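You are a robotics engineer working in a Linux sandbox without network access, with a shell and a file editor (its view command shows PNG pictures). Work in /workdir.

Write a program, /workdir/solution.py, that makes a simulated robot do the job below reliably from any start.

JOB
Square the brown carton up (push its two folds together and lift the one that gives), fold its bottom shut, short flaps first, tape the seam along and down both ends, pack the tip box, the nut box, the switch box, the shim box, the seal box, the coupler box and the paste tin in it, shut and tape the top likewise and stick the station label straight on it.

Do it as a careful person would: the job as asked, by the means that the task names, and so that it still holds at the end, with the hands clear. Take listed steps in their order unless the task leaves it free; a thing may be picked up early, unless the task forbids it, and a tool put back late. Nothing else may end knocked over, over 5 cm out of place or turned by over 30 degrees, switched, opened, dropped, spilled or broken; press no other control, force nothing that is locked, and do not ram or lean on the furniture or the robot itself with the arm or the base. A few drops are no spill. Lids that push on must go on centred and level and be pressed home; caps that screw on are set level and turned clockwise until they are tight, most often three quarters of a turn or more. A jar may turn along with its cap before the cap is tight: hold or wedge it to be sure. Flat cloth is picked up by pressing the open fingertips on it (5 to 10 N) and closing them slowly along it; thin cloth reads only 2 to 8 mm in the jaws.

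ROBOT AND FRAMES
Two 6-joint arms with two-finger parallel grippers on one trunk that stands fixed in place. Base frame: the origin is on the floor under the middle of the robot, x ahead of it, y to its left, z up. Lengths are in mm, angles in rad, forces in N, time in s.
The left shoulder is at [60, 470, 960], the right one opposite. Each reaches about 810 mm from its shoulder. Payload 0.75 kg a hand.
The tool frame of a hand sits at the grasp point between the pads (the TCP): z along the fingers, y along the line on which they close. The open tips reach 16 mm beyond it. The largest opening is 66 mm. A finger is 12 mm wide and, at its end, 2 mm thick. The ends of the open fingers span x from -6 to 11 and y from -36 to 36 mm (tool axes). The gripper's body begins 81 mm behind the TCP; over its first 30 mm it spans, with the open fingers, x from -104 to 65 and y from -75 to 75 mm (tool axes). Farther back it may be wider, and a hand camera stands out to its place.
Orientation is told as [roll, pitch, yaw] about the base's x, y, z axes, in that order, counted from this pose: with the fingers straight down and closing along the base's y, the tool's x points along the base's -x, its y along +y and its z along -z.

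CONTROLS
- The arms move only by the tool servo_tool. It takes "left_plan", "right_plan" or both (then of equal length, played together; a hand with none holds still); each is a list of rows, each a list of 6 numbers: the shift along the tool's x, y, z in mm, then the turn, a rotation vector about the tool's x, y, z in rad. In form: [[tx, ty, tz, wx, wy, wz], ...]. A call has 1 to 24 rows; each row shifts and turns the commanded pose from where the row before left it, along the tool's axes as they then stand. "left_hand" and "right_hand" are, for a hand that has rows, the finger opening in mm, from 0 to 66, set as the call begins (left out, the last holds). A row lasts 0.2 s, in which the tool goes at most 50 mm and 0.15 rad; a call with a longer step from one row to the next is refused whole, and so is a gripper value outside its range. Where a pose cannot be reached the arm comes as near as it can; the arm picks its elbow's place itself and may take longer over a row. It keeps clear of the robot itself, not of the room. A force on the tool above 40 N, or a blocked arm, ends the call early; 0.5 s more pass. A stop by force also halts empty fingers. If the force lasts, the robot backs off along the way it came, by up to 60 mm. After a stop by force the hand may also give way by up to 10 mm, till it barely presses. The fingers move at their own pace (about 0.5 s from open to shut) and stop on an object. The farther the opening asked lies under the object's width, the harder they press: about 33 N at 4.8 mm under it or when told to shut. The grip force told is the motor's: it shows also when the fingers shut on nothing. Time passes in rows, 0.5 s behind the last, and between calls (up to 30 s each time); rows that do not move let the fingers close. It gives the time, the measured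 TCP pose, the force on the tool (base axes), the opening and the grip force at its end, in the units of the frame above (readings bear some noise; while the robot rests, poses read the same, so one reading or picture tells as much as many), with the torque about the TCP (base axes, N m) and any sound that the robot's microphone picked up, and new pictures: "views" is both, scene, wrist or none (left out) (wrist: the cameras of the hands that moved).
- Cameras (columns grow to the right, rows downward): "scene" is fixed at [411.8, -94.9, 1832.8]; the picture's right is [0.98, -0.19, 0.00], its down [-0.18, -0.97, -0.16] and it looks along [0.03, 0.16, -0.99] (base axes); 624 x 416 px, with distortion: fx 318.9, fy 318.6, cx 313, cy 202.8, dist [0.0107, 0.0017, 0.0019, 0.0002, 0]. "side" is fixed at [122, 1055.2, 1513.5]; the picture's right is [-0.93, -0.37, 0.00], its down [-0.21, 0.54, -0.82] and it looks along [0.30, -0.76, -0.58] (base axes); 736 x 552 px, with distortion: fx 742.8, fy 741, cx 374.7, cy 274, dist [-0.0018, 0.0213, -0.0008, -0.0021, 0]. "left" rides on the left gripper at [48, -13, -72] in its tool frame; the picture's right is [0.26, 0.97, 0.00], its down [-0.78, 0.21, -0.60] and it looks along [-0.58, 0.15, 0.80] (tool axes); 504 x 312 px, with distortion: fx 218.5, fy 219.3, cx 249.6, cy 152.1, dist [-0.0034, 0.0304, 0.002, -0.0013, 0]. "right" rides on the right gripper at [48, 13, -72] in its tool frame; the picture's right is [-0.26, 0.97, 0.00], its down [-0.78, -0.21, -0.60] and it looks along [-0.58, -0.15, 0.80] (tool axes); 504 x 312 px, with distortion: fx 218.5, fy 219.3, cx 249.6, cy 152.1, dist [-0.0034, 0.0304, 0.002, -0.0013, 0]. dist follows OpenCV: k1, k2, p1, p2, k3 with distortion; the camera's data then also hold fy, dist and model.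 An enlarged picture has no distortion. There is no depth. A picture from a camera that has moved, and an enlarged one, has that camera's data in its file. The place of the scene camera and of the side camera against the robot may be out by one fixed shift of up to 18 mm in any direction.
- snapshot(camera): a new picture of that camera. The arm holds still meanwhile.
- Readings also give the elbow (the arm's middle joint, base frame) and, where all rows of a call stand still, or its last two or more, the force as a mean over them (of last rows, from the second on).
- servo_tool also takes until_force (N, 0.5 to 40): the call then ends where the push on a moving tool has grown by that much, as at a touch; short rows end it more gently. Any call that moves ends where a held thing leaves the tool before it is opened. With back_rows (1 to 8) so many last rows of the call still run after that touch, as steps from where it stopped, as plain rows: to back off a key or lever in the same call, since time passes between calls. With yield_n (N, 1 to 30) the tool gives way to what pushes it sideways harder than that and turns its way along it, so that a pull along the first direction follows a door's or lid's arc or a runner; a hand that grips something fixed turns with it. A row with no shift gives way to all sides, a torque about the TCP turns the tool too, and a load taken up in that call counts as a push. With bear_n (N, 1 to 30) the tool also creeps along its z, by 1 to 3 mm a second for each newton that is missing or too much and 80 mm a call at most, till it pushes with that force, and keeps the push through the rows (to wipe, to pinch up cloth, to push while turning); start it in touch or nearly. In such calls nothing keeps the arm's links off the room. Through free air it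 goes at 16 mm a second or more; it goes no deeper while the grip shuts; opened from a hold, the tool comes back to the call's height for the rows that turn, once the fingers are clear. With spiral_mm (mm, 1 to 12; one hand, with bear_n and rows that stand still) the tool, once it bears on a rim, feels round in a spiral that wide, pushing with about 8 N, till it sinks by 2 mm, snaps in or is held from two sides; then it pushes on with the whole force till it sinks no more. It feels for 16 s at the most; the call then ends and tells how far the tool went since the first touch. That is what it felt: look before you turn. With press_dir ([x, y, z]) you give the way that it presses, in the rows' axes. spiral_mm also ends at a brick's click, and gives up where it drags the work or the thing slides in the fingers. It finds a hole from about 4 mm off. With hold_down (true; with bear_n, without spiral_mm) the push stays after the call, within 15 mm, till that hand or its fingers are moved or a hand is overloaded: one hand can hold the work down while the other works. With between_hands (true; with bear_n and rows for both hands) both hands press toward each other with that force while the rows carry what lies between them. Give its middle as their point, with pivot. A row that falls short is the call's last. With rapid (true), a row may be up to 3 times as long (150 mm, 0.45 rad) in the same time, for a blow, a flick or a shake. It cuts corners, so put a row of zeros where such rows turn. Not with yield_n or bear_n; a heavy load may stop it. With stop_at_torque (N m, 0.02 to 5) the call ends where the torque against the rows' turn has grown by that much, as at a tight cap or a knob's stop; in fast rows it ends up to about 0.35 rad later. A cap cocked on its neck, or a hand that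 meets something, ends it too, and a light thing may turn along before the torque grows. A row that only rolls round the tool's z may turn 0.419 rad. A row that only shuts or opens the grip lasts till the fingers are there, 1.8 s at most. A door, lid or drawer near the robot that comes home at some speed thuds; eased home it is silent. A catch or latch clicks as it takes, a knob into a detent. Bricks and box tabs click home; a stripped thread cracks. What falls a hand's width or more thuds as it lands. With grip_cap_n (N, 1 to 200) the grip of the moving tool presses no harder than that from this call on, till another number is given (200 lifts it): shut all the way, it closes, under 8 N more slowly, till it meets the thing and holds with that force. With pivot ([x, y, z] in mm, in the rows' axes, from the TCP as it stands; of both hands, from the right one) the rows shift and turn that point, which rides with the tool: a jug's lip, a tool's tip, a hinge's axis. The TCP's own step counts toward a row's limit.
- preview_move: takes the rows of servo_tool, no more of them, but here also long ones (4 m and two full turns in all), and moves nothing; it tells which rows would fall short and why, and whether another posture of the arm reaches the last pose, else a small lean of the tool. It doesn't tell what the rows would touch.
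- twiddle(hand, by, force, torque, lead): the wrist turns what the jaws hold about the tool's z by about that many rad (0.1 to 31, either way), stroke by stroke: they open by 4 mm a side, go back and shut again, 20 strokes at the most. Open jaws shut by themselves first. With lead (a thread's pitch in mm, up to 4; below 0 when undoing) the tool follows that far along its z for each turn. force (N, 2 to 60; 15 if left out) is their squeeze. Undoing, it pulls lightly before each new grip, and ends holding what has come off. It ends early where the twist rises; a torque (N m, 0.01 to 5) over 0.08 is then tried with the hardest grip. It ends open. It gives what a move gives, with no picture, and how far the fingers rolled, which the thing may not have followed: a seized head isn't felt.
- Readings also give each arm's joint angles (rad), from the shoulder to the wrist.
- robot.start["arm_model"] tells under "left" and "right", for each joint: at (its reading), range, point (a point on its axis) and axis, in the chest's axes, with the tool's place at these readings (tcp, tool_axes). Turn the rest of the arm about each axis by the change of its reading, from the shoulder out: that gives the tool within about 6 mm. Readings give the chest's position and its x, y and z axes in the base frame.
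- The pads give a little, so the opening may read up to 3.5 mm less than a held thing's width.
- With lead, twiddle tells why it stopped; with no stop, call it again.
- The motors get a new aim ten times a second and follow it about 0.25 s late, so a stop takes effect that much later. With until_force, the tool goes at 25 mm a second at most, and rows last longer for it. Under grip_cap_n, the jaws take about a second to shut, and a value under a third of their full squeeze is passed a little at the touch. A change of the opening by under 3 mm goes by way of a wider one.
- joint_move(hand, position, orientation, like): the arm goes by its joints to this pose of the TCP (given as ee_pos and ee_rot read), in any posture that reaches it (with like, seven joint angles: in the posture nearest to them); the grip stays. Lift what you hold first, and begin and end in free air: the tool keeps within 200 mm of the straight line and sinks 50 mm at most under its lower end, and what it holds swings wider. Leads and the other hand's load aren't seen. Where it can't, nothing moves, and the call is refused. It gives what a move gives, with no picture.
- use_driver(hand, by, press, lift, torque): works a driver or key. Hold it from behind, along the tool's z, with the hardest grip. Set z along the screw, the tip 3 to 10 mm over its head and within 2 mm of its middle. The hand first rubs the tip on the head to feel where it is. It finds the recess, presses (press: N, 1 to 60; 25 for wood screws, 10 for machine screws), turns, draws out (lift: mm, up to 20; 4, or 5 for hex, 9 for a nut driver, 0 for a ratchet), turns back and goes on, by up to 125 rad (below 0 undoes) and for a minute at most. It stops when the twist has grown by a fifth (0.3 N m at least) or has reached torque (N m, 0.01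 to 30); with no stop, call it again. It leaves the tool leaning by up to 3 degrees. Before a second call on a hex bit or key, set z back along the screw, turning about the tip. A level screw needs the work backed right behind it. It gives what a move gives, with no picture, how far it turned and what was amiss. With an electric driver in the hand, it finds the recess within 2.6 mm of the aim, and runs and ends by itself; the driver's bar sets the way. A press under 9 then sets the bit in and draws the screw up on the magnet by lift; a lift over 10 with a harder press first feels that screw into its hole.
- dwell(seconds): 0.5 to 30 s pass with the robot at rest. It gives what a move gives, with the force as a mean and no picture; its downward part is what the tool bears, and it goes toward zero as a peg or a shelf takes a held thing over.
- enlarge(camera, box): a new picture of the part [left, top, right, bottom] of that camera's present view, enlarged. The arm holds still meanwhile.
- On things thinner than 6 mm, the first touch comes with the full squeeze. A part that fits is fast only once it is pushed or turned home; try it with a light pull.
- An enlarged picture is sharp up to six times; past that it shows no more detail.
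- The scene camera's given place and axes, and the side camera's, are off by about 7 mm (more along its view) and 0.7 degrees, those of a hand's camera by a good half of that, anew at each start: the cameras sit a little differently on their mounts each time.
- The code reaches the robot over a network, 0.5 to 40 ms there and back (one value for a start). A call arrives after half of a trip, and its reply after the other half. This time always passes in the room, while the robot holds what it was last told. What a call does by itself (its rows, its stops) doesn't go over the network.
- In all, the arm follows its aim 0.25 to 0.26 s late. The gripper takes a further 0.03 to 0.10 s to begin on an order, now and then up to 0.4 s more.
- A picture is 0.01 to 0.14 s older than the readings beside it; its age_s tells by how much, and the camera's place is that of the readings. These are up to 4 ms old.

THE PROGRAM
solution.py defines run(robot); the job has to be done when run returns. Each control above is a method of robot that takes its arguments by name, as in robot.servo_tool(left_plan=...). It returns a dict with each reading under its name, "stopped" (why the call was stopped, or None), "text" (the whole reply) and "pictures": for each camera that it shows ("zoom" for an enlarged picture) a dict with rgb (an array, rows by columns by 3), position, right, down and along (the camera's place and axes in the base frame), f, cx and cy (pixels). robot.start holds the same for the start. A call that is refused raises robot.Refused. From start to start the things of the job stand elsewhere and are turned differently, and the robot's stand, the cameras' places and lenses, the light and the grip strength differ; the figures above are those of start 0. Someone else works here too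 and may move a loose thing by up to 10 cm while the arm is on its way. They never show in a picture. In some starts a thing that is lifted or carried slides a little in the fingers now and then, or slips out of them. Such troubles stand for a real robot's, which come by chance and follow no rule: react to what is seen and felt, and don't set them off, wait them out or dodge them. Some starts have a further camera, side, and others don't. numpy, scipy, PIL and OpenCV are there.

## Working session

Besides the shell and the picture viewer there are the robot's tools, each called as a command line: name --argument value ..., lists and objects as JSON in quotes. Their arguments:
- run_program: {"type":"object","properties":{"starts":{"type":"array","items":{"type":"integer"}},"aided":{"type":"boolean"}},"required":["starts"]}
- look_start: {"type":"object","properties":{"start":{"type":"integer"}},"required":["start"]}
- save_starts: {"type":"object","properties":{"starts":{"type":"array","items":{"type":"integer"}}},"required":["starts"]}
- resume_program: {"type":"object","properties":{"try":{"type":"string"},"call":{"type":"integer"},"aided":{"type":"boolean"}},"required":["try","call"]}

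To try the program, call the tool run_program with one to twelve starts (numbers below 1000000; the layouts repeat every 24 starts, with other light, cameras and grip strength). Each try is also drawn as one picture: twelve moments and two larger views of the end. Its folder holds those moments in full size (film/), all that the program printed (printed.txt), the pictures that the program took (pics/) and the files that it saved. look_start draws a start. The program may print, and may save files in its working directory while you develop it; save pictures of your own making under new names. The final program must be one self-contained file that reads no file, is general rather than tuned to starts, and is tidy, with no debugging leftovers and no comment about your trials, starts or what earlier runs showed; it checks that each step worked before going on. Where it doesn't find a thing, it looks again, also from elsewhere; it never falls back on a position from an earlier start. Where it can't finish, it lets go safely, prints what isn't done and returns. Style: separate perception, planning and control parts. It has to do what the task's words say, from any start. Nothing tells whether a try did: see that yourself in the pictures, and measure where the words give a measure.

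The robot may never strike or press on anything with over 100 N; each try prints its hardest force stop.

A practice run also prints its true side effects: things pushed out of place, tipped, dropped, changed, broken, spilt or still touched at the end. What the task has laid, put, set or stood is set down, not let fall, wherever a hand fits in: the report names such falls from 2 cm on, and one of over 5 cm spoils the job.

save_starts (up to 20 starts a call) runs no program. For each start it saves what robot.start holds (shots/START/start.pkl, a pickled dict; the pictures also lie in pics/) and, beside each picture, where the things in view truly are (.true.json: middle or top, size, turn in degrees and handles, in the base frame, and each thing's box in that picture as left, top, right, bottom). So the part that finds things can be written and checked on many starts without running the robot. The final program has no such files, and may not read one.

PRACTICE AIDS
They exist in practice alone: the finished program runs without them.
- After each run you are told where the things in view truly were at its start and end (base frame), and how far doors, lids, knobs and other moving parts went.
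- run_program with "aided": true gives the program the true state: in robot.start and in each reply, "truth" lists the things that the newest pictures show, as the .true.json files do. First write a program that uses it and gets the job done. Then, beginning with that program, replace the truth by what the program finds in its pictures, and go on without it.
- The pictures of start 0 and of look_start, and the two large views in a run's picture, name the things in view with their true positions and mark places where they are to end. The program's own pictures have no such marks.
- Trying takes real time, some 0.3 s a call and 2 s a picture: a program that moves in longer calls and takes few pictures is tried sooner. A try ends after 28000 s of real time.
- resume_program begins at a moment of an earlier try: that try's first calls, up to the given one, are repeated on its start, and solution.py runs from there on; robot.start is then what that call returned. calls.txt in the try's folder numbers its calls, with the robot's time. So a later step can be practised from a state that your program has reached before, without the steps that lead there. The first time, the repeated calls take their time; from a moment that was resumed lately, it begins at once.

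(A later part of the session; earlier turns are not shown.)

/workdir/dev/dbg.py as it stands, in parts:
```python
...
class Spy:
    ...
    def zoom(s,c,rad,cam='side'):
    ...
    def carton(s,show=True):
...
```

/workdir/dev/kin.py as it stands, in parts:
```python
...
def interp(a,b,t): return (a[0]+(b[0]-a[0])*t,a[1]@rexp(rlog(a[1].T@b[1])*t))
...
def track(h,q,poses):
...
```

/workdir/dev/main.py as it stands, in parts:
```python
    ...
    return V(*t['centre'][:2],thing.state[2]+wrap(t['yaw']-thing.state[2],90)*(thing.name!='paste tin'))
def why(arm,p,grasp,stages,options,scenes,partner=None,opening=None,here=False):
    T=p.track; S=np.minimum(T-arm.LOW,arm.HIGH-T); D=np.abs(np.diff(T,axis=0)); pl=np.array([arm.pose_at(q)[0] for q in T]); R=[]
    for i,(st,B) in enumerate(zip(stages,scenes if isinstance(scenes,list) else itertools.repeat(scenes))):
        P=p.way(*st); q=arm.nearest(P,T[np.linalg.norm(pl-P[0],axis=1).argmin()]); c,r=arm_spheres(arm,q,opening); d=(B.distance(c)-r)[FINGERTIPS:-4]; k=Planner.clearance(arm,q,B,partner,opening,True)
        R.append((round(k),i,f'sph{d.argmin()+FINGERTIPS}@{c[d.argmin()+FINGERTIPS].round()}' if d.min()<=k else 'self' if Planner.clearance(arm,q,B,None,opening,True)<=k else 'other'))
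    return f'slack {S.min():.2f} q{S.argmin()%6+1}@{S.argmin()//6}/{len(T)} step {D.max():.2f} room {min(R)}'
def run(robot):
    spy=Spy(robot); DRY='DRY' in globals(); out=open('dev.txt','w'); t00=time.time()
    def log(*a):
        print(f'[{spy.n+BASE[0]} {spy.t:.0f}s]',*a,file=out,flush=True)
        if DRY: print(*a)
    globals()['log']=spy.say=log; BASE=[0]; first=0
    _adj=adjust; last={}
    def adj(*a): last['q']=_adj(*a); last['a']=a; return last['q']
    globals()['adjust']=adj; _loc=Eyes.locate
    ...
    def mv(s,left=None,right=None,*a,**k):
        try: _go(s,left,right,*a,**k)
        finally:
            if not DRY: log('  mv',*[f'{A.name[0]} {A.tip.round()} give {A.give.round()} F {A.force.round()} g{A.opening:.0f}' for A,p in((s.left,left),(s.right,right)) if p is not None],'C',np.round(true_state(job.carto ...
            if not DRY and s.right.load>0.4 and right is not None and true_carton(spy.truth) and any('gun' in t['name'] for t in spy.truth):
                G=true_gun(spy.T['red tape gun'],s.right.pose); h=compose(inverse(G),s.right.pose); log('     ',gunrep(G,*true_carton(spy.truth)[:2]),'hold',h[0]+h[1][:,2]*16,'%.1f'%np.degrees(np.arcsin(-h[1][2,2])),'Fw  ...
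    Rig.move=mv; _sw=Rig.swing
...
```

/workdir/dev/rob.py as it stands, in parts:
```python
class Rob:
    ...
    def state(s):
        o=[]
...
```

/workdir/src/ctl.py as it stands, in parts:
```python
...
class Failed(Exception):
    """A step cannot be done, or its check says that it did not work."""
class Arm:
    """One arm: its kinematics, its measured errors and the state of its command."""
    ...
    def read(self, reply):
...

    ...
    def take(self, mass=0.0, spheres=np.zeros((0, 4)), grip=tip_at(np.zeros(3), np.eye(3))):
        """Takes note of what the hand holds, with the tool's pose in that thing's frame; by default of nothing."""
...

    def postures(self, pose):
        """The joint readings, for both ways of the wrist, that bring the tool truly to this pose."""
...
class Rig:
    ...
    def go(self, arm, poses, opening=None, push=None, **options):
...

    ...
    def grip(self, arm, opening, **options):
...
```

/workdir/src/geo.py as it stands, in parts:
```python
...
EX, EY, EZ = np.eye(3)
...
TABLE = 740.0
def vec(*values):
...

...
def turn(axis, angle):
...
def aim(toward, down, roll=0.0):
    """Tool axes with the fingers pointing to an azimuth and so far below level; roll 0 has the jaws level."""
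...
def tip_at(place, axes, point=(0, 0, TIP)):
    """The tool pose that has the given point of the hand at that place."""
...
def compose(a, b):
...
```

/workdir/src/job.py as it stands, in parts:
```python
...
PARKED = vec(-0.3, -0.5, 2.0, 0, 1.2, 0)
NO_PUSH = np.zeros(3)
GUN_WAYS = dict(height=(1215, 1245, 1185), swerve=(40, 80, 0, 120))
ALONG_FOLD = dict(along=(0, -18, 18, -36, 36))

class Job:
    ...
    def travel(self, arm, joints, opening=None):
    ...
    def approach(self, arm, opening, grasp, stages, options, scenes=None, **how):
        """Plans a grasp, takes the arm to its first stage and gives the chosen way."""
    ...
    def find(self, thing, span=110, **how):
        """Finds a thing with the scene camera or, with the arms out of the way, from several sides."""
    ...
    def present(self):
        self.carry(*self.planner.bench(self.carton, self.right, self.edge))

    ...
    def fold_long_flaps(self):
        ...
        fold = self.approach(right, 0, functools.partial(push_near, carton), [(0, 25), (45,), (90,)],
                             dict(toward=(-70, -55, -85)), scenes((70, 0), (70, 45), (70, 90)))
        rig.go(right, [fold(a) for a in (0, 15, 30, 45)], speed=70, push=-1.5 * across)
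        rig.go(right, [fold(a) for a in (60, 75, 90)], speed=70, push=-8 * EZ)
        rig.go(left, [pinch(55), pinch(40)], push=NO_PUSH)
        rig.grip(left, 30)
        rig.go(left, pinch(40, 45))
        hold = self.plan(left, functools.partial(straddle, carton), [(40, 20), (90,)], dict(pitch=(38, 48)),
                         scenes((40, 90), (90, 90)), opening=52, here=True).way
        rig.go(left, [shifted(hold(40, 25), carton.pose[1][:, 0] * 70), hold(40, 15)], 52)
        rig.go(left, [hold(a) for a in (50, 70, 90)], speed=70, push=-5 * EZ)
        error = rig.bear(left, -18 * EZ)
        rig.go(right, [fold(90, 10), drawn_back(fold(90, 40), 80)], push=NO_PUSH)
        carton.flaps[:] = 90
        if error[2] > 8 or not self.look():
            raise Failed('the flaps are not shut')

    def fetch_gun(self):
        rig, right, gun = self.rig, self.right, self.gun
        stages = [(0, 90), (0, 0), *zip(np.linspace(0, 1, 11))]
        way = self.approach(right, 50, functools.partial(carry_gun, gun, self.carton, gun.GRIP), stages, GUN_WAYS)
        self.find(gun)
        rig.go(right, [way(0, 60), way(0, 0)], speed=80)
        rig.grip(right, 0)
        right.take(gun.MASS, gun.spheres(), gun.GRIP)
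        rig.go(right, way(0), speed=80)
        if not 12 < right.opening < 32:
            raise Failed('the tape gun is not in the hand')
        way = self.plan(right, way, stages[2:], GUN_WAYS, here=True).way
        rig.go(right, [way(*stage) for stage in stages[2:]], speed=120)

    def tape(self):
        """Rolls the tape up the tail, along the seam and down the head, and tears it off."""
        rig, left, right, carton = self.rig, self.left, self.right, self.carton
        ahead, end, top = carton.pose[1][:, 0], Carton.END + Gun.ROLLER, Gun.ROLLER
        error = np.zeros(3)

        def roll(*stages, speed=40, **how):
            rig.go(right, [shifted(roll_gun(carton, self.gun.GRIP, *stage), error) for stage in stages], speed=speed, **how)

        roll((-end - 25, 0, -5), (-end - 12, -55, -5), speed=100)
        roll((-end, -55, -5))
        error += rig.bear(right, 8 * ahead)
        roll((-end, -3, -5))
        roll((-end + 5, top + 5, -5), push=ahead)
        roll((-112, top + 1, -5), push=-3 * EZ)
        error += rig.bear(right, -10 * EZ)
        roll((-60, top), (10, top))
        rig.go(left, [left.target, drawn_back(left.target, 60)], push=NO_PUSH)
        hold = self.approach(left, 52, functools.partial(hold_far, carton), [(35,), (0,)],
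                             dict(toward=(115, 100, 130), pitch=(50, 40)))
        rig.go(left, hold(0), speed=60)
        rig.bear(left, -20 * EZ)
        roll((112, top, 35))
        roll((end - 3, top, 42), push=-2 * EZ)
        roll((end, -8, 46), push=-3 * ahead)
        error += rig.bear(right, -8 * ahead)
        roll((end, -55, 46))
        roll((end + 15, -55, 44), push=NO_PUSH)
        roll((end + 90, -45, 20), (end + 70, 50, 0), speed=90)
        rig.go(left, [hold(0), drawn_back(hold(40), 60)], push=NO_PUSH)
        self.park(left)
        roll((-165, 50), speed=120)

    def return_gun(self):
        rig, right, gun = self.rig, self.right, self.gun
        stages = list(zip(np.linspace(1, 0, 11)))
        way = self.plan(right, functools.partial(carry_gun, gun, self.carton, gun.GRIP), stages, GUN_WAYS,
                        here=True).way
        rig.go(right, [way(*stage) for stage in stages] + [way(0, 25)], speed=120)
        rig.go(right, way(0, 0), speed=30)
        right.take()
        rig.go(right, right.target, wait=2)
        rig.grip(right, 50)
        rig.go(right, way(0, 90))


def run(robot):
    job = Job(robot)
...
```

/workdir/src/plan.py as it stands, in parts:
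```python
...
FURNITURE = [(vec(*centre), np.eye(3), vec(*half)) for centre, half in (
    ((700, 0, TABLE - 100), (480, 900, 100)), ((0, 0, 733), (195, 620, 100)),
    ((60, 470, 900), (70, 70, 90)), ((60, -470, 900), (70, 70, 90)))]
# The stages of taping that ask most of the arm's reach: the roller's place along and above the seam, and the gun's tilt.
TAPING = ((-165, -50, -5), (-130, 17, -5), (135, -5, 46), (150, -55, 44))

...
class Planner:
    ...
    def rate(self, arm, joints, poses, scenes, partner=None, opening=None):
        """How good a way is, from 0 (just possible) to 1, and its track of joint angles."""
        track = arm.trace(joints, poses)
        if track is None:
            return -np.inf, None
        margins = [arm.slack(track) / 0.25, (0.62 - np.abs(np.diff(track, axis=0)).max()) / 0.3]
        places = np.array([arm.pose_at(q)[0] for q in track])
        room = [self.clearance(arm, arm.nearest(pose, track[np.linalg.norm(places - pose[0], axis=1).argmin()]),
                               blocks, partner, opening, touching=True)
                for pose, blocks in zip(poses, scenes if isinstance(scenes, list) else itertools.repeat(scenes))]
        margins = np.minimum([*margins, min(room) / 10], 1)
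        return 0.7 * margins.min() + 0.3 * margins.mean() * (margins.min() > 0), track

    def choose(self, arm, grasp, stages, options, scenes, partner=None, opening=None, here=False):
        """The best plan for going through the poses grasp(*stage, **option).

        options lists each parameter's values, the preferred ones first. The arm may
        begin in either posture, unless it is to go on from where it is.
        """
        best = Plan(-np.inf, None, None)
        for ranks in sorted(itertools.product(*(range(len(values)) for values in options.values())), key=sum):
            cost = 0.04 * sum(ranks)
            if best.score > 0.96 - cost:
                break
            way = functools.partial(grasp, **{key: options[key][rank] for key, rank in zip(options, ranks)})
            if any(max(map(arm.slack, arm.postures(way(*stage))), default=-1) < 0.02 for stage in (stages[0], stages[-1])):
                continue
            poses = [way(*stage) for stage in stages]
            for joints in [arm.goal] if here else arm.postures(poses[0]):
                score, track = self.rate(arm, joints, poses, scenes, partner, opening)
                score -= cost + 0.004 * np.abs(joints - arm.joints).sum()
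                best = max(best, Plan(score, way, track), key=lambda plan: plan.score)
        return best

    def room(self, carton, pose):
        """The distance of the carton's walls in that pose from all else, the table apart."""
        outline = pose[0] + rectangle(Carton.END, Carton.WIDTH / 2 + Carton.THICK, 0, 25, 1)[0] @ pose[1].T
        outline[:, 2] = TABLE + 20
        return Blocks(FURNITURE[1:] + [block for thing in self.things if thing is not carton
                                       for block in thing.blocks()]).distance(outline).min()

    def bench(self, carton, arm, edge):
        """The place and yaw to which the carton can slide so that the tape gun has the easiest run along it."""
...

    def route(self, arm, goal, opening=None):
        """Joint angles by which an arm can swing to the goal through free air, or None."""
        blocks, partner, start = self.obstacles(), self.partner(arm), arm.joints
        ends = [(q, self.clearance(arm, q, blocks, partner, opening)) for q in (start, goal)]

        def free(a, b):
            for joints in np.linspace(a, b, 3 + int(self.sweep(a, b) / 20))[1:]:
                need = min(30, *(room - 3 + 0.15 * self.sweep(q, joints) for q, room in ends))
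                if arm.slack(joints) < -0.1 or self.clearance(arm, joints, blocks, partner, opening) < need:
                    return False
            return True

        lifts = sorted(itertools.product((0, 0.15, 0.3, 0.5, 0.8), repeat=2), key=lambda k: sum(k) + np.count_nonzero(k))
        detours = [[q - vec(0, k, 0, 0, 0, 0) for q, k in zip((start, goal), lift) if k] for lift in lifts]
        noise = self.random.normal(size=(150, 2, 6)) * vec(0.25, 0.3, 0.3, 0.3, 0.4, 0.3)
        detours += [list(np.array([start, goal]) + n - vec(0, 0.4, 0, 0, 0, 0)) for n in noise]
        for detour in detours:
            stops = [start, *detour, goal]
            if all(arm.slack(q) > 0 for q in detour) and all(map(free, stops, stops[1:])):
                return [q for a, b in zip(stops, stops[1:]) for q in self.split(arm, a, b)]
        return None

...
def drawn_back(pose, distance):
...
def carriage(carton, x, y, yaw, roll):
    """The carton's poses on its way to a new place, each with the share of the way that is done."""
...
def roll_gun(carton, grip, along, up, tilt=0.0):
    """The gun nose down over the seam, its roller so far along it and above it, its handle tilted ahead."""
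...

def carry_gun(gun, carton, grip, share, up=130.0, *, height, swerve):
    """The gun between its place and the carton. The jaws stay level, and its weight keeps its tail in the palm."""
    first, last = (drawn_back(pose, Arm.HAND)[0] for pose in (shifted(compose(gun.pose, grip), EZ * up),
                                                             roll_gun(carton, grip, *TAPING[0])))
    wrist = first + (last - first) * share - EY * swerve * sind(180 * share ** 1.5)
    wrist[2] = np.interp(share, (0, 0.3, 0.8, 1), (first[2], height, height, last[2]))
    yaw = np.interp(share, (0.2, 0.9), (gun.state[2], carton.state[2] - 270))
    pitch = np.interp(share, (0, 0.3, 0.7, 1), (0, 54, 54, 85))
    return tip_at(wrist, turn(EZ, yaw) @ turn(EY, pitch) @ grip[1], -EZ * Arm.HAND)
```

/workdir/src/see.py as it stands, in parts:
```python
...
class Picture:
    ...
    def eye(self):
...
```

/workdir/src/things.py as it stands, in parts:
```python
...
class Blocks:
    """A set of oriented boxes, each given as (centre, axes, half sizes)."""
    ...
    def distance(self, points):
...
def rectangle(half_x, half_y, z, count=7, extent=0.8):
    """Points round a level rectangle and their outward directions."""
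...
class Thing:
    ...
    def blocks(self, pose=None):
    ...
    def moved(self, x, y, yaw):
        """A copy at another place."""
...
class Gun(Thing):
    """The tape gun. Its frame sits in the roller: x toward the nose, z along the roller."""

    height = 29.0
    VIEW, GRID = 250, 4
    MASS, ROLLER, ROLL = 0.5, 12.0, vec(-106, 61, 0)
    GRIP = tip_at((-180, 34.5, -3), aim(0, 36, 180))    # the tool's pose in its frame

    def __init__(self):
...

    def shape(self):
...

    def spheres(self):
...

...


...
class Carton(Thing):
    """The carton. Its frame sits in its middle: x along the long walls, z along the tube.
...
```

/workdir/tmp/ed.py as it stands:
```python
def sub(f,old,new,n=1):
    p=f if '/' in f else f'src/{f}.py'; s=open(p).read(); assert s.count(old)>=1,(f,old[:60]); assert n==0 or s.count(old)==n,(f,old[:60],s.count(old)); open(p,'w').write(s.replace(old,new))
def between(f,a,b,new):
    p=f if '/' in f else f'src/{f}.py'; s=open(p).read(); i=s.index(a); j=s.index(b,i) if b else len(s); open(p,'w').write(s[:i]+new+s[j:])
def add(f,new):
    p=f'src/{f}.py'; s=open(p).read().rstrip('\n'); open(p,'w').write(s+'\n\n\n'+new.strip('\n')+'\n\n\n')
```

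View /workdir/tmp/a.png

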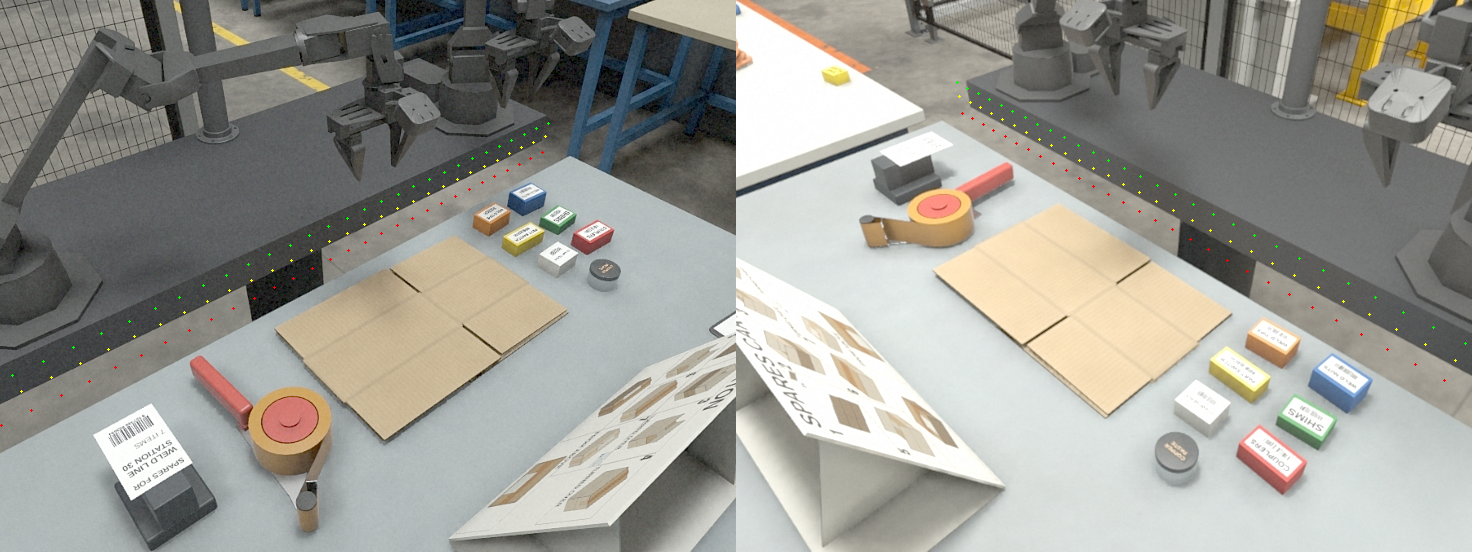

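```bash
cd /workdir && python3 - <<'E'
exec(open('tmp/ed.py').read())
sub('plan','((0, 0, 733), (195, 620, 100))','((0, 0, 803), (180, 620, 30))')
sub('things','''    GRIP = tip_at((-180, 34.5, -3), aim(0, 36, 180))    # the tool's pose in its frame
''','''    # The tool's pose in its frame: to take it, and once its weight has tipped its tail against the palm.
    PICK, GRIP = tip_at((-180, 34.5, -3), aim(0, 38, 180)), tip_at((-179, 34.5, -1), aim(0, 35, 180))
''')
between('plan','def carry_gun',None,'''def pick_gun(gun, up, back=0.0, *, askew):
    """Jaws on the gun's handle."""
    hand = turn(EZ, askew) @ gun.PICK[1]
    return compose(gun.pose, (gun.PICK[0] + vec(-back, 0, up), hand))


def carry_gun(gun, carton, grip, share, *, height, swerve):
    """The gun between its place and the carton. The jaws stay level, and its weight keeps its tail in the palm."""
    first, last = (drawn_back(pose, Arm.HAND)[0] for pose in (compose(gun.pose, grip),
                                                             roll_gun(carton, grip, *TAPING[0])))
    wrist = last + (first + (90, -swerve, 0) - last) * (1 - share ** vec(1, 2, 1))
    wrist[2] = np.interp(share, (0.7, 1), (height, last[2]))
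    yaw, pitch = np.interp(share, (0, 0.8), (-20, carton.state[2] - 270)), np.interp(share, (0.6, 1), (55, 85))
    return tip_at(wrist, turn(EZ, yaw) @ turn(EY, pitch) @ grip[1], -EZ * Arm.HAND)


''')
sub('plan','''(0.62 - np.abs(np.diff(track, axis=0)).max()) / 0.3]''','''(0.62 - np.abs(np.diff(track, axis=0)).max()) / 0.3,
                   np.abs(track[:, 4]).min() / 0.25]''')
sub('plan','opening=None, here=False):','opening=None, like=None):')
sub('plan','''The arm may
        begin in either posture, unless it is to go on from where it is.''','''The arm may
        begin in either posture, unless like gives joint angles to keep near to.''')
sub('plan','''            for joints in [arm.goal] if here else arm.postures(poses[0]):
''','''            postures = arm.postures(poses[0])
            for joints in postures if like is None else [min(postures, key=lambda q: np.abs(q - like).sum())]:
''')
sub('dev/main.py','here=False','like=None')
sub('job','opening=52, here=True)','opening=52, like=left.joints)')
between('job','    def fetch_gun','    def tape','''    def gun_way(self):
        """The plan for taking the gun from above its place to the carton."""
        return self.plan(self.right, functools.partial(carry_gun, self.gun, self.carton, self.gun.GRIP), SHARES,
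                         dict(height=(1215, 1245, 1185), swerve=(0, 50, 100)), like=HANGING)

    def fetch_gun(self):
        rig, right, gun = self.rig, self.right, self.gun
        pick = self.approach(right, 50, functools.partial(pick_gun, gun), [(55, 25), (0,), (70,)], ASKEW, like=HANGING)
        self.find(gun)
        rig.go(right, [pick(35, 15), pick(0)], speed=80)
        rig.grip(right, 0)
        right.take(gun.MASS, gun.spheres(), gun.GRIP)
        rig.go(right, pick(70), speed=80)
        if not 12 < right.opening < 32:
            raise Failed('the tape gun is not in the hand')
        plan = self.gun_way()
        self.travel(right, plan.track[0])
        rig.go(right, [plan.way(*share) for share in SHARES], speed=120)

''')
between('job','    def return_gun','def run(robot','''    def return_gun(self):
        rig, right, gun = self.rig, self.right, self.gun
        way = self.gun_way().way
        rig.go(right, [way(*share) for share in SHARES[::-1]], speed=120)
        lay = self.approach(right, None, functools.partial(pick_gun, gun), [(70,), (10,)], ASKEW, like=HANGING)
        rig.go(right, lay(25), speed=80)
        rig.go(right, lay(0), speed=30)
        right.take()
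        rig.go(right, right.target, wait=2)
        rig.grip(right, 50)
        rig.go(right, lay(70, 20))


''')
sub('job',"GUN_WAYS = dict(height=(1215, 1245, 1185), swerve=(40, 80, 0, 120))\n","ASKEW = dict(askew=(0, -5, 5, -9, 9))\nSHARES = list(zip(np.linspace(0, 1, 9)))\n")
sub('job',"NO_PUSH = ","HANGING = vec(0.4, 0, 1.7, 0, 1.4, -2.4)     # the right arm, about, with the tape gun hanging from it\nNO_PUSH = ")
sub('job',"roll((-165, 50), speed=120)","roll((-165, 35), TAPING[0], speed=120)")
sub('job',"(end + 70, 50, 0)","(end + 70, 35, 0)")
E
./mk; ./dryall | sed -E 's/^([0-9]+:).*r0.55 l0.(51|49)/\1/'
```

```text
0: l0.34 r0.95 l0.77 r0.95 r0.56 l0.53 l0.86 r0.96 l0.99 r0.97 r0.98 l0.98 r-0.92 FAIL 6 fetching the tape gun Failed('the right hand has no room to work') line ['fetch_gun:1445', 'approach:1208', 'plan:1203'] call 129
1: l0.94 r-0.20 l0.94 r-0.20 l0.98 r-0.45 l0.92 r0.67 r0.86 l0.92 r0.67 l0.77 r0.86 r0.56 l0.53 l0.87 r0.96 l0.99 r0.97 r0.98 l0.99 r-0.34 r0.98 l0.98 r0.99 r-3.49 FAIL 8 putting the gun back Failed('the right hand has no room to work') line ['return_gun:1494', 'approach:1208', 'plan:1203'] call 172
2: l0.94 r-0.42 l0.94 r-0.42 l0.94 r-0.73 l0.94 r0.29 l0.98 r0.87 r0.94 l0.98 r0.87 l0.77 r0.86 r0.57 l0.53 l0.87 r0.96 l0.99 r0.97 r0.98 l0.99 r0.82 r0.98 l0.98 r0.99 r-3.49 FAIL 8 putting the gun back Failed('the right hand has no room to work') line ['return_gun:1494', 'approach:1208', 'plan:1203'] call 171
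3: l0.37 r0.95 l0.77 r0.93 r0.56 l0.53 l0.86 r0.96 l0.99 r0.97 r0.98 l0.98 r-0.87 FAIL 6 fetching the tape gun Failed('the right hand has no room to work') line ['fetch_gun:1445', 'approach:1208', 'plan:1203'] call 130
4: l0.94 r0.99 l0.72 r0.93 r0.56 l0.52 l0.86 r0.96 l0.99 r0.97 r0.98 l0.98 r-0.90 FAIL 6 fetching the tape gun Failed('the right hand has no room to work') line ['fetch_gun:1445', 'approach:1208', 'plan:1203'] call 132
5: l0.58 r-0.62 l0.58 r-0.62 l0.86 r-0.97 l0.89 r-1.44 l0.20 r0.30 l0.70 r-0.56 l0.68 r-0.40 l0.83 r-1.01 l0.78 r0.51 r0.91 l0.78 r0.51 l0.75 r0.85 r0.56 l0.51 l0.85 r0.96 l0.99 r0.97 r0.98 l0.99 r0.78 r0.97 l0.98 r0.99 r-3.50 FAIL 8 putting the gun back Failed('the right hand has no room to work') line ['return_gun:1494', 'approach:1208', 'plan:1203'] call 172
6: l0.29 r0.99 l0.77 r0.93 r0.56 l0.53 l0.86 r0.89 l0.98 r0.98 r0.98 l0.99 r-0.80 FAIL 6 fetching the tape gun Failed('the right hand has no room to work') line ['fetch_gun:1445', 'approach:1208', 'plan:1203'] call 130
7: l0.78 r0.99 l0.77 r0.93 r0.56 l0.53 l0.87 r0.94 l0.99 r0.97 r0.98 l0.99 r0.78 r0.97 l0.98 r0.98 r-3.49 FAIL 8 putting the gun back Failed('the right hand has no room to work') line ['return_gun:1494', 'approach:1208', 'plan:1203'] call 164
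8: l0.97 r0.99 l0.75 r0.93 r0.56 l0.51 l0.85 r0.94 l0.99 r0.97 r0.98 l0.99 r0.82 r0.98 l0.98 r0.99 r-3.49 FAIL 8 putting the gun back Failed('the right hand has no room to work') line ['return_gun:1494', 'approach:1208', 'plan:1203'] call 166
9: l0.63 r0.95 l0.77 r0.93 r0.56 l0.53 l0.85 r0.96 l0.98 r0.97 r0.98 l0.99 r0.82 r0.97 l0.98 r0.98 r-3.49 FAIL 8 putting the gun back Failed('the right hand has no room to work') line ['return_gun:1494', 'approach:1208', 'plan:1203'] call 167
10: l0.13 r0.99 l0.13 r0.99 l0.53 r0.99 r0.94 l0.53 r0.99 l0.77 r0.93 r0.56 l0.53 l0.87 r0.96 l0.99 r0.97 r0.98 l0.99 r-1.26 FAIL 6 fetching the tape gun Failed('the right hand has no room to work') line ['fetch_gun:1445', 'approach:1208', 'plan:1203'] call 137
11: l0.90 r0.74 l0.77 r0.85 r0.56 l0.52 l0.85 r0.83 l0.99 r0.97 r0.98 l0.99 r0.74 r0.48 FAIL 7 taping the bottom Failed('the right hand cannot reach [ 609. -200. 1113.]') line ['tape:1466', 'roll:1464', 'go:319'] call 141
13: l0.46 r0.94 l0.77 r0.93 r0.56 l0.53 l0.87 r0.96 l0.99 r0.97 r0.98 l0.99 r0.49 r0.97 l0.98 r0.98 r-3.49 FAIL 8 putting the gun back Failed('the right hand has no room to work') line ['return_gun:1494', 'approach:1208', 'plan:1203'] call 167
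```

```bash
cd /workdir && python3 - <<'E'
exec(open('tmp/ed.py').read())
between('plan','    def room(self','    def route(self','''    def bench(self, carton, gun, arm, edge):
        """The place and yaw to which the carton can slide so that the tape gun has the easiest run along it."""
        def strain(place):
            poses = [roll_gun(carton.moved(*place), gun.GRIP, *stage) for stage in TAPING]
            reach = max(np.linalg.norm(drawn_back(pose, arm.HAND)[0] - arm.shoulder) for pose in poses)
            return max(reach, 545) + 0.05 * np.linalg.norm((place - carton.state[:3]) * (1, 1, 3))

        hand = compose(gun.pose, (vec(-275, 34.5, 0), np.eye(3))) + (vec(35, 80, 30),)
        others = Blocks([hand] + [block for thing in self.things if thing is not carton for block in thing.blocks()])
        outline = rectangle(Carton.END, Carton.WIDTH / 2 + Carton.THICK, TABLE + 20, 25, 1)[0]
        places = itertools.product(max(375, edge + 110) + np.arange(0, 61, 15), range(-130, 1, 10), (135, 145, 155))
        for place in sorted(places, key=strain):
            if all(others.distance(pose[0] * (1, 1, 0) + outline @ pose[1].T).min() > 14 * share
                   for pose, share in carriage(carton, *place, 0)[:1:-1]):
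                return place
        raise Failed('there is no room for taping')

''')
sub('plan','((-165, -50, -5), (-130, 17, -5),','((-160, -50, 0), (-130, 17, 10),')
sub('plan','def pick_gun(gun, up, back=0.0, *, askew)','def pick_gun(gun, up, *, askew)')
sub('plan','gun.PICK[0] + vec(-back, 0, up), hand','gun.PICK[0] + vec(max(0, up - 35) / 2, 0, up), hand')
sub('job','self.planner.bench(self.carton, self.right','self.planner.bench(self.carton, self.gun, self.right')
sub('job','[(55, 25), (0,), (70,)]','[(70,), (35,), (0,)]')
sub('job','pick(35, 15)','pick(35)')
sub('job',"        rig.go(right, pick(70), speed=80)\n","        self.planner.things.remove(gun)\n        rig.go(right, [pick(35), pick(70)], speed=80)\n")
sub('job','rig.go(right, lay(70, 20))','rig.go(right, [lay(35), lay(70)])\n        self.planner.things.append(gun)')
sub('job','lay(25), speed','lay(35), speed')
sub('job','''        roll((-end - 25, 0, -5), (-end - 12, -55, -5), speed=100)
        roll((-end, -55, -5))
''','''        roll((-end, -55))
''')
sub('job','''        roll((-end, -3, -5))
        roll((-end + 5, top + 5, -5), push=ahead)
        roll((-112, top + 1, -5), push=-3 * EZ)
''','''        roll((-end, -3, 4))
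        roll((-end + 5, top + 5, 10), push=ahead)
        roll((-112, top + 1, 12), push=-3 * EZ)
''')
sub('job','roll((-60, top), (10, top))','roll((10, top))')
sub('job','(end + 70, 35, 0)','(end + 70, 35, 10)')
sub('job','roll((-165, 35), TAPING[0]','roll((-165, 35, 20), TAPING[0]')
E
./mk; ./dryall | sed -E 's/^([0-9]+:).*r0.5. l0.5./\1/'; for i in 1 6 10; do ./dry $i v | grep pick_gun | head -1 | cut -c1-220; done
```

```text
0: l0.87 r0.83 l0.99 r0.97 r0.98 l0.99 r0.82 r0.97 l0.93 r0.99 r-0.05 OK t=314 real=7
1: l0.85 r0.83 l0.99 r0.96 r0.98 l0.99 r0.82 r0.90 l0.98 r0.90 r-0.05 OK t=319 real=8
2: l0.87 r0.96 l0.99 r0.97 r0.98 l0.99 r0.82 r0.98 l0.98 r0.99 r-0.05 OK t=317 real=6
3: l0.87 r0.83 l0.99 r0.97 r0.98 l0.99 r0.82 r0.98 l0.98 r0.99 r-0.05 OK t=313 real=6
4: l0.87 r0.83 l0.99 r0.97 r0.98 l0.99 r0.83 r0.81 l0.98 r0.82 r-0.05 OK t=316 real=9
5: l0.85 r0.96 l0.99 r0.97 r0.98 l0.99 r0.78 r0.97 l0.98 r0.99 r-0.05 OK t=323 real=7
6: l0.87 r0.83 l0.99 r0.96 r0.98 l0.99 r0.82 r0.98 l0.98 r0.98 r-0.05 OK t=310 real=6
7: l0.87 r0.81 l0.99 r0.98 r0.98 l0.99 r0.78 r0.97 l0.98 r0.98 r-0.05 OK t=311 real=5
8: l0.85 r0.81 l0.99 r0.98 r0.98 l0.99 r0.82 r0.94 l0.98 r0.94 r-0.05 OK t=314 real=5
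9: l0.87 r0.83 l0.99 r0.96 r0.98 l0.99 r0.82 r0.97 l0.98 r0.98 r-0.05 OK t=312 real=6
10: l0.84 r0.83 l0.99 r0.96 r0.98 l0.99 r0.42 r0.97 l0.98 r0.98 r-0.05 OK t=325 real=6
11: l0.85 r0.83 l0.99 r0.97 r0.98 l0.99 r0.74 r0.97 l0.93 r0.98 r-0.09 OK t=317 real=6
13: l0.86 r0.83 l0.99 r0.96 r0.98 l0.99 r0.82 r0.98 l0.98 r0.98 r-0.05 OK t=311 real=6
plan right 0.82 ('pick_gun', {'askew': 0}, array([ 0.8,  0.2,  2.4, -1.7,  0.7, -0.6])) 0.0s slack 0.63 q3@3/6 step 0.11 room (8, 2, 'sph44@[ 228. -262.  765.]')
plan right 0.82 ('pick_gun', {'askew': 0}, array([ 0.8,  0.2,  2.6, -2.2,  0.6, -0.4])) 0.0s slack 0.51 q3@3/6 step 0.11 room (8, 2, 'sph45@[ 222. -324.  765.]')
plan right 0.42 ('pick_gun', {'askew': 0}, array([ 0.7,  0.1,  2.7, -2.3,  0.6, -0.3])) 0.0s slack 0.40 q3@3/6 step 0.11 room (3, 1, 'sph46@[ 200. -336.  812.]')
```

```bash
cd /workdir && python3 - <<'E'
exec(open('tmp/ed.py').read())
sub('job','[(70,), (10,)]','[(70,), (25,)]')
sub('dev/main.py',"""            if not DRY:
                spy.dwell""","""            if not DRY:
                if 'after' in globals(): after(name,job,spy)
                spy.dwell""")
sub('dev/main.py',"""        finally:
""","""        finally:
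            if not DRY and 'onmove' in globals(): onmove(job,spy,left,right)
""")
E
cat > dev/h1.py <<'E'
def after(name,job,spy):
    if 'fetch' in name:
        spy.snapshot(camera='right'); spy.snapshot(camera='left'); spy.zoom(job.right.tip,200,'scene')
    if 'taping' in name: spy.snapshot(camera='right')
    if 'turning' not in name: spy.zoom(job.carton.pose[0]+EZ*40,190)
E
./mk h1.py runs/047_start13:4
```

```text
runs/047_start13 call 139
```

resume_program --try "047_start13" --call 139 --aided true

```text
start 13: the program ran to its end; ended at 383 s after 112 calls; force stops 0; side effects: none; picture: runs/048_start13/film.png
truly, at the start (base frame, mm): brown carton middle [413.0, 105.0, 742.0], turned -90.0 degrees; tip box middle [298.0, 305.0, 756.0], turned -87.0 degrees; brown carton inside top [368.0, 105.0, 828.0], turned -90.0 degrees; nut box middle [298.0, 410.0, 758.0], turned -94.0 degrees; switch box middle [378.0, 305.0, 754.0], turned -92.0 degrees; shim box middle [378.0, 410.0, 751.0], turned -85.0 degrees; seal box middle [458.0, 305.0, 755.0], turned -88.0 degrees; coupler box middle [458.0, 410.0, 755.0], turned -93.0 degrees; paste tin middle [538.0, 330.0, 757.0], turned -90.0 degrees; station label middle [403.0, -445.0, 815.0], turned -90.0 degrees; brown carton back bottom flap middle [319.0, -65.0, 752.0], turned to 0.0 degrees (shut 90.0, open 0.0); brown carton front bottom flap middle [319.0, 105.0, 742.0], turned to 0.0 degrees (shut 90.0, open 0.0); brown carton left bottom flap middle [323.0, 140.0, 749.0], turned to 0.0 degrees (shut 90.0, open 0.0); brown carton back wall middle [413.0, -65.0, 752.0], turned to 178.0 degrees (shut 90.0, open 0.0); brown carton left wall middle [413.0, 140.0, 749.0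], turned to 2.0 degrees (shut 90.0, open 0.0); brown carton back top flap middle [507.0, -65.0, 752.0], turned to 0.0 degrees (shut 90.0, open 0.0)
truly, at the end (base frame, mm): brown carton middle [296.0, -95.0, 876.0], turned -9.0 degrees; tip box middle [298.0, 305.0, 756.0], turned -87.0 degrees; brown carton inside top [310.0, -10.0, 921.0], turned -9.0 degrees; nut box middle [298.0, 410.0, 758.0], turned -94.0 degrees; switch box middle [378.0, 305.0, 754.0], turned -92.0 degrees; shim box middle [378.0, 410.0, 751.0], turned -85.0 degrees; seal box middle [458.0, 305.0, 755.0], turned -88.0 degrees; coupler box middle [458.0, 410.0, 755.0], turned -93.0 degrees; paste tin middle [538.0, 330.0, 757.0], turned -90.0 degrees; station label middle [403.0, -445.0, 815.0], turned -90.0 degrees; red tape gun middle [435.0, -287.0, 769.0], turned 5.0 degrees; label feeder middle [429.0, -445.0, 777.0], turned -90.0 degrees; brown carton front top flap middle [296.0, -95.0, 783.0], turned to 0.7 degrees (shut 90.0, open 0.0); brown carton right wall middle [427.0, -28.0, 876.0], turned to 92.1 degrees (shut 90.0, open 0.0); brown carton right top flap middle [427.0, -29.0, 787.0], turned to -0.0 degrees (shut 90.0, open 0.0); brown carton front bottom flap middle [301.0, -61.0, 953.0], turned to 53.2 degrees (shut 90.0, open 0.0)
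truly, parts that move: brown carton back bottom flap turns from 90 (shut) to 0 (open) degrees: 0 at the start, 0 to 90.3 on the way, 53.2 at the end; brown carton front bottom flap turns from 90 (shut) to 0 (open) degrees: 0 at the start, 0 to 90.3 on the way, 53.2 at the end; brown carton left bottom flap turns from 90 (shut) to 0 (open) degrees: 0 at the start, 0 to 131.7 on the way, 88.9 at the end; brown carton back wall turns from 90 (shut) to 0 (open) degrees: 178 at the start, 87.1 to 178 on the way, 87.9 at the end; brown carton left wall turns from 90 (shut) to 0 (open) degrees: 2 at the start, 2 to 92.9 on the way, 92.1 at the end; brown carton back top flap turns from 90 (shut) to 0 (open) degrees: 0 at the start, 0 to 0 on the way, 0 at the end; brown carton right wall turns from 90 (shut) to 0 (open) degrees: 92.9 at the start, 87.7 to 92.9 on the way, 92.1 at the end; brown carton right bottom flap turns from 90 (shut) to 0 (open) degrees: -0 at the start, -0 to 131.5 on the way, 88.9 at the end
OK t=382 real=222
```

```bash
cd /workdir && ./dl 048_start13 150 300 200
```

```text
[150 222s] mv l [259 -15 884] give [-1 1 -3] F [-4 6 4] g0 r [490 -125 884] give [-1 -1 -2] F [-4 -6 1] g0 C [375 -70 155 92 0 0 _ 80 _ 80]
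[151 223s] mv l [259 -15 883] give [-1 1 -4] F [-1 6 1] g0 r [490 -126 883] give [-1 -2 -3] F [3 0 1] g0 C [376 -70 155 92 0 0 _ 80 _ 80]
[152 225s] mv l [237 -8 906] give [0 -2 -1] F [1 -9 -5] g0 r [514 -136 906] give [0 -1 -1] F [-13 -4 1] g0 C [376 -70 155 92 0 0 _ 80 _ 80]
[153 225s] see carton True 0.99 204 [373.2 -68.5 155.5 92.7 0.9 -1.3 1.8 78.6 -2.2 81.8] ERR [-2.4 1.6 0.2 0.4 0.9 0.2 _ -1.1 _ 2.3]
[154 228s] STEP 5 folding the long flaps
[154 228s] plan left 0.99 ('pinch_far', {'pitch': 15}, ([1.5, 0.1, 2.2, 1.4, -1 , 0.8])) 0.0s slack 0.50 q5@14/15 step 0.15 room (48, 3, 'sph35@[194 8 891]')
[155 229s] mv l [237 -6 906] give [0 -1 -1] F [-1 1 0] g30 C [376 -70 155 92 0 -1 _ 80 _ 80]
[158 232s] plan right 0.96 ('wedge_shorts', {'pitch': 72}, ([0.9, 0.2, 1.3, 0.1, 1.3, 0.3])) 0.0s slack 0.79 q3@0/8 step 0.06 room (83, 0, 'self')
[159 234s] mv r [515 -136 905] give [1 -1 -2] F [1 0 0] g66 C [376 -70 155 92 0 -2 0 80 _ 80]
[165 240s] see carton True 0.96 264 [372.2 -69.7 155.5 93 0 0.6 0.5 78.3 0.1 79.7] ERR [-3.3 0.6 0.3 0.7 0 0.3 0.5 -1.4 0.1 0.2]
[166 244s] mv l [328 45 986] give [-1 0 0] F [-3 6 2] g30 r [378 -57 955] give [0 2 2] F [-6 -7 -1] g66 C [376 -70 155 92 0 0 0 80 0 80]
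[167 246s] mv r [378 -57 921] give [1 2 3] F [2 1 6] g63 C [376 -70 155 92 0 0 0 91 0 90]
[168 247s] mv l [328 44 987] give [0 -1 1] F [-2 4 2] g2 C [376 -71 155 92 0 0 1 92 0 91]
[169 250s] mv l [313 9 973] give [1 0 2] F [-2 10 5] g2 C [377 -73 156 92 0 0 39 93 0 92]
[170 253s] mv r [360 -100 1044] give [1 0 1] F [1 1 -4] g40 C [376 -74 156 92 0 0 39 84 0 88]
[171 255s] mv l [304 -7 950] give [-1 -1 3] F [0 5 5] g2 C [376 -73 156 92 0 0 67 88 0 89]
[171 255s] plan right 0.98 ('push_near', {'toward': -70}, ([0.4, 0.1, 2.3, 1.4, 0.9, -2.1])) 0.0s slack 0.80 q3@0/8 step 0.08 room (16, 2, 'sph15@[356 -120 951]')
[172 257s] mv r [359 -100 1048] give [1 0 5] F [-1 -1 -4] g0 C [376 -73 156 92 0 0 68 88 0 89]
[175 262s] mv r [366 -114 981] give [6 -4 5] F [-6 -9 5] g0 C [385 -65 158 92 0 0 69 88 36 89]
[176 264s] mv r [369 -91 935] give [1 0 2] F [-4 -4 8] g0 C [384 -67 157 92 0 0 68 90 90 90]
[177 266s] mv l [315 11 973] give [3 1 0] F [3 -10 0] g2 C [383 -68 158 92 0 0 40 90 90 90]
[178 268s] mv l [315 11 973] give [3 1 0] F [1 2 0] g31 C [383 -68 158 92 0 0 39 90 90 90]
[179 269s] mv l [271 27 972] give [-1 -2 0] F [1 -8 -5] g31 C [383 -68 158 92 0 0 39 90 90 90]
[179 269s] plan left 0.99 ('straddle', {'pitch': 38}, ([1.3, 0.3, 1.6, 2.2, 0.8, -1.7])) 0.0s slack 0.75 q2@4/5 step 0.06 room (15, 1, 'sph13@[274 -65 950]')
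[180 272s] mv l [333 -13 985] give [0 -1 -1] F [-3 8 0] g52 C [383 -68 158 92 0 0 39 90 90 90]
[181 274s] mv l [319 -43 936] give [2 2 2] F [-2 5 8] g52 C [382 -72 158 92 0 0 90 90 90 90]
[182 276s] mv l [317 -45 935] give [0 0 2] F [-2 5 8] g52 C [382 -72 158 92 0 0 90 90 90 90]
[183 277s] mv l [317 -44 935] give [0 1 0] F [0 6 7] g52 C [382 -72 158 92 0 0 90 90 90 90]
[184 279s] mv r [366 -151 1025] give [2 1 0] F [1 2 -5] g0 C [382 -71 158 92 0 0 90 90 90 90]
[185 279s] see carton True 0.99 67 [378.8 -69.2 157.3 91.2 0.9 -1 90 90 90 90] ERR [-3.2 1.4 0.3 0.4 0.8 0.6 0.3 0 0.2 0]
[188 282s] STEP 6 fetching the tape gun
[188 282s] plan right 0.82 ('pick_gun', {'askew': 0}, ([0.7, 0.2, 2.5, -2.2, 0.6, 0.5])) 0.0s slack 0.51 q3@3/6 step 0.11 room (8, 2, 'sph44@[233 -307 765]')
[189 283s] mv r [367 -151 1028] give [3 1 3] F [5 2 -1] g50 C [382 -71 158 92 0 -2 90 90 90 90]
[191 287s] see tape gun True 0.88 28 [574.8 -326.3 4.9] ERR [-2.4 1.9 0.1]
[192 290s] mv r [390 -307 766] give [-3 0 0] F [-2 -2 5] g50 C [382 -71 158 92 0 -2 90 90 90 _]
[193 291s] mv r [390 -307 766] give [-2 0 0] F [-4 -1 1] g22 C [382 -71 158 92 0 -2 90 90 90 _]
[194 293s] mv r [410 -308 836] give [1 -1 -1] F [-1 1 -12] g22 C [382 -71 158 92 0 -2 90 90 90 _]
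[194 293s] roller [297.4 -156.4 -95] tilt -88 cant 57.3 skew 1.3 hold [-185.2 35.5 -3] 36.6 Fw 1.0
[194 293s] plan right 0.98 ('carry_gun', {'height': 1215, 'swerve': 0}, ([0.5, 0.2, 2 , 0 , 1.4, -2.3])) 0.0s slack 0.38 q3@25/26 step 0.08 room (16, 1, 'sph51@[389 -402 845]')
[196 295s] swing right [0.69, 0.18, 2.55, -2.22, 0.56, 0.47] [0.61, 0.1, 2.25, -1.11, 0.97, -1.37] (1,) True
[197 297s] swing right [0.61, 0.07, 2.27, -1.11, 0.96, -1.38] [0.54, 0.37, 1.96, 0.01, 1.38, -2.28] (1,) True
[200 304s] mv r [552 -163 1046] give [2 0 -1] F [-13 -6 -9] g22 C [382 -70 158 92 0 -2 90 90 90 _]
[200 304s] roller [-159.4 43.1 -64.1] tilt -1 cant 6.6 skew 0.8 hold [-182.9 31 -1.1] 36.5 Fw 0.5
[206 306s] STEP 7 taping the bottom
[207 307s] mv r [535 -136 1053] give [0 0 0] F [16 8 0] g22 C [382 -70 158 92 0 -2 90 90 90 _]
[207 307s] roller [-131.2 7.9 -58.3] tilt -2 cant 1.0 skew -1.0 hold [-183.8 30.6 -2] 36.8 Fw 0.6
[208 309s] mv r [522 -123 1052] give [-14 9 -1] F [6 0 -7] g22 C [371 -63 158 92 0 -2 90 90 90 _]
[208 309s] roller [-132.1 5.1 -59.6] tilt 0 cant 1.0 skew -1.1 hold [-183.5 31 -1.5] 36.2 Fw 3.4
[209 310s] mv r [507 -113 1051] give [-14 14 -2] F [18 7 0] g22 C [355 -55 160 92 0 -2 90 90 90 _]
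[209 310s] roller [-132.7 7 -61] tilt 0 cant 1.0 skew 0.5 hold [-183.6 30.4 -2.1] 36.4 Fw 3.1
[210 312s] mv r [495 -110 1105] give [-14 15 -1] F [6 1 -8] g22 C [355 -55 160 92 0 -2 90 90 90 _]
[210 312s] roller [-130.9 7.4 -8.5] tilt 3 cant 0.8 skew -1.2 hold [-184.1 30.5 -1.5] 36.6 Fw 3.9
[211 314s] mv r [484 -114 1125] give [-5 3 -3] F [12 8 0] g22 C [355 -55 160 92 0 -2 90 90 90 _]
[211 314s] roller [-139.6 14.5 10.7] tilt 9 cant 0.9 skew 2.2 hold [-183.5 31.1 -1] 36.5 Fw 0.9
[212 315s] mv r [464 -107 1119] give [-1 -1 -5] F [12 9 2] g22 C [355 -55 160 92 0 -2 90 90 90 _]
[212 315s] roller [-125.4 16.2 3.9] tilt 11 cant 1.1 skew 3.4 hold [-184.5 30.5 -1.1] 36.4 Fw 1.0
[213 317s] mv r [465 -108 1117] give [-1 -3 -8] F [5 4 0] g22 C [355 -55 160 92 0 -2 90 90 90 _]
[213 317s] roller [-128.4 19.4 1.7] tilt 11 cant 1.9 skew 2.3 hold [-184.3 30 -1.2] 36.7 Fw 1.0
[214 318s] mv r [466 -110 1105] give [1 -8 -12] F [8 6 0] g22 C [355 -55 160 92 0 -2 90 90 90 _]
[214 318s] roller [-129.7 21.7 -10.2] tilt 11 cant 2.0 skew 3.6 hold [-184.3 30.3 -1.2] 36.5 Fw 1.7
[215 321s] mv r [423 -102 1099] give [52 -42 -15] F [21 6 0] g24 C [316 -39 158 88 0 -1 90 90 90 90]
[215 321s] roller [-132.5 34 -15.4] tilt 12 cant 3.7 skew -1.6 hold [-184.5 29.2 -2.6] 36.8 Fw 10.7
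[216 323s] mv l [275 -27 974] give [1 -1 2] F [2 -10 0] g53 C [307 -27 162 88 0 11 68 90 61 89]
[216 323s] plan left 0.98 ('hold_far', {'toward': 115, 'pitch': 50}, ([0.8, 0.4, 1.4, 0.6, 0.9, -1])) 0.0s slack 0.75 q2@3/4 step 0.04 room (19, 1, 'sph13@[356 16 957]')
[220 330s] mv l [405 -7 947] give [12 1 13] F [5 -2 10] g52 C [305 -17 167 88 0 5 90 _ 53 90]
[221 331s] mv l [406 -4 942] give [13 5 8] F [4 0 11] g52 C [306 -15 168 88 0 3 90 _ 53 90]
[222 332s] mv l [404 -1 941] give [11 8 -1] F [-1 4 6] g52 C [305 -12 169 88 0 2 90 _ 53 90]
[224 339s] mv r [190 4 1089] give [-4 -6 -11] F [1 -11 -6] g22 C [306 -8 171 88 0 -1 88 _ 53 90]
[224 339s] roller [79.3 114.4 6.2] tilt 25 cant 23.2 skew 27.3 hold [-189.4 30.8 -4.3] 64.0 Fw 1.6
[225 341s] mv r [157 22 1088] give [2 -2 -1] F [2 -11 -8] g22 C [306 -8 171 88 0 -1 88 _ 53 90]
[225 341s] roller [95.9 106.5 14.1] tilt 33 cant 20.5 skew 30.3 hold [-189.2 31.9 -3.8] 64.7 Fw 2.1
[226 343s] mv r [153 25 1062] give [13 -8 2] F [-1 -1 1] g22 C [306 -8 171 88 0 -1 89 _ 53 90]
[226 343s] roller [92.5 118.7 3.2] tilt 39 cant 21.4 skew 33.8 hold [-189.7 31.4 -3.9] 67.9 Fw 1.0
[227 344s] mv r [168 20 1060] give [25 -15 -1] F [0 -4 -3] g22 C [306 -8 171 88 0 -1 89 _ 53 90]
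[227 344s] roller [84.8 122.2 -2.4] tilt 35 cant 21.4 skew 35.5 hold [-190.9 31.7 -3.9] 68.0 Fw 0.3
[228 346s] mv r [176 19 1022] give [38 -21 12] F [0 -1 5] g22 C [306 -8 171 88 0 -2 89 90 56 90]
[228 346s] roller [94.3 149.1 -15.9] tilt 35 cant 27.7 skew 39.7 hold [-190.6 32.2 -3.6] 79.7 Fw 1.2
[229 347s] mv r [129 34 1018] give [-5 3 -2] F [1 -9 -6] g22 C [306 -8 171 88 0 -1 89 _ 53 90]
[229 347s] roller [152.6 137.7 -27.8] tilt 29 cant 30.3 skew 36.6 hold [-190.6 31.2 -3.9] 81.6 Fw 0.0
[230 351s] mv r [175 14 1144] give [-1 4 5] F [0 3 -7] g22 C [306 -8 171 88 0 -1 89 _ 53 90]
[230 351s] roller [169 113.4 64.5] tilt -2 cant 34.4 skew 17.0 hold [-189.7 30.3 -4.4] 74.2 Fw 0.4
[231 353s] mv l [392 28 1021] give [1 -1 1] F [1 -2 -5] g52 C [307 -9 171 88 0 -1 53 _ 53 89]
[233 360s] mv r [544 -141 1052] give [1 -1 1] F [-12 -4 -7] g22 C [307 -9 171 88 0 -1 53 _ 53 89]
[233 360s] roller [-196.2 200.5 -25.6] tilt -11 cant 35.4 skew 11.0 hold [-191 30.8 -2.8] 74.0 Fw 0.3
[236 361s] STEP 8 putting the gun back
[236 361s] plan right 0.98 ('carry_gun', {'height': 1215, 'swerve': 0}, ([0.5, 0.2, 2 , 0 , 1.4, -2.3])) 0.0s slack 0.38 q3@25/26 step 0.08 room (16, 1, 'sph51@[389 -402 845]')
[238 368s] mv r [307 -323 998] give [-1 0 -2] F [8 4 -3] g22 C [307 -9 171 88 0 -2 _ _ 53 89]
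[238 368s] roller [-230 378.7 20] tilt 73 cant 54.8 skew -16.3 hold [-195.5 33 -8.3] 73.4 Fw 1.9
[238 368s] plan right 0.98 ('pick_gun', {'askew': 0}, ([0.7, 0.2, 2.5, -2.2, 0.6, 0.5])) 0.0s slack 0.51 q3@3/4 step 0.14 room (15, 1, 'sph51@[573 -327 769]')
[241 371s] swing right [0.54, 0.34, 1.96, 0.0, 1.38, -2.28] [0.62, 0.08, 2.26, -1.11, 0.97, -1.37] (1,) True
[242 373s] swing right [0.62, 0.07, 2.26, -1.1, 0.98, -1.38] [0.7, 0.18, 2.55, -2.22, 0.56, 0.46] (1,) True
[243 374s] mv r [392 -307 802] give [0 1 0] F [2 2 1] g22 C [307 -9 171 88 0 -2 _ _ 53 89]
[243 374s] roller [302 -273.4 -25.8] tilt -121 cant 49.7 skew -27.9 hold [-194.5 35.4 -4.3] 68.2 Fw 0.9
[244 376s] mv r [391 -307 765] give [-1 2 -2] F [-3 -2 3] g22 C [307 -9 171 88 0 -2 _ _ 53 89]
[244 376s] roller [323.3 -266.3 -131] tilt -98 cant 56.8 skew -7.9 hold [-192 35.4 -5.9] 46.0 Fw 0.9
[245 377s] mv r [390 -308 763] give [-2 -1 -3] F [-2 -2 3] g22 C [307 -9 171 88 0 -2 _ _ 53 89]
[246 380s] mv r [390 -308 762] give [-2 -1 -4] F [-1 -1 -2] g50 C [307 -9 171 88 0 -2 _ _ 53 89]
[247 381s] mv r [410 -305 835] give [0 1 -1] F [-1 0 -6] g50 C [307 -9 171 88 0 -2 _ _ 53 89]
```

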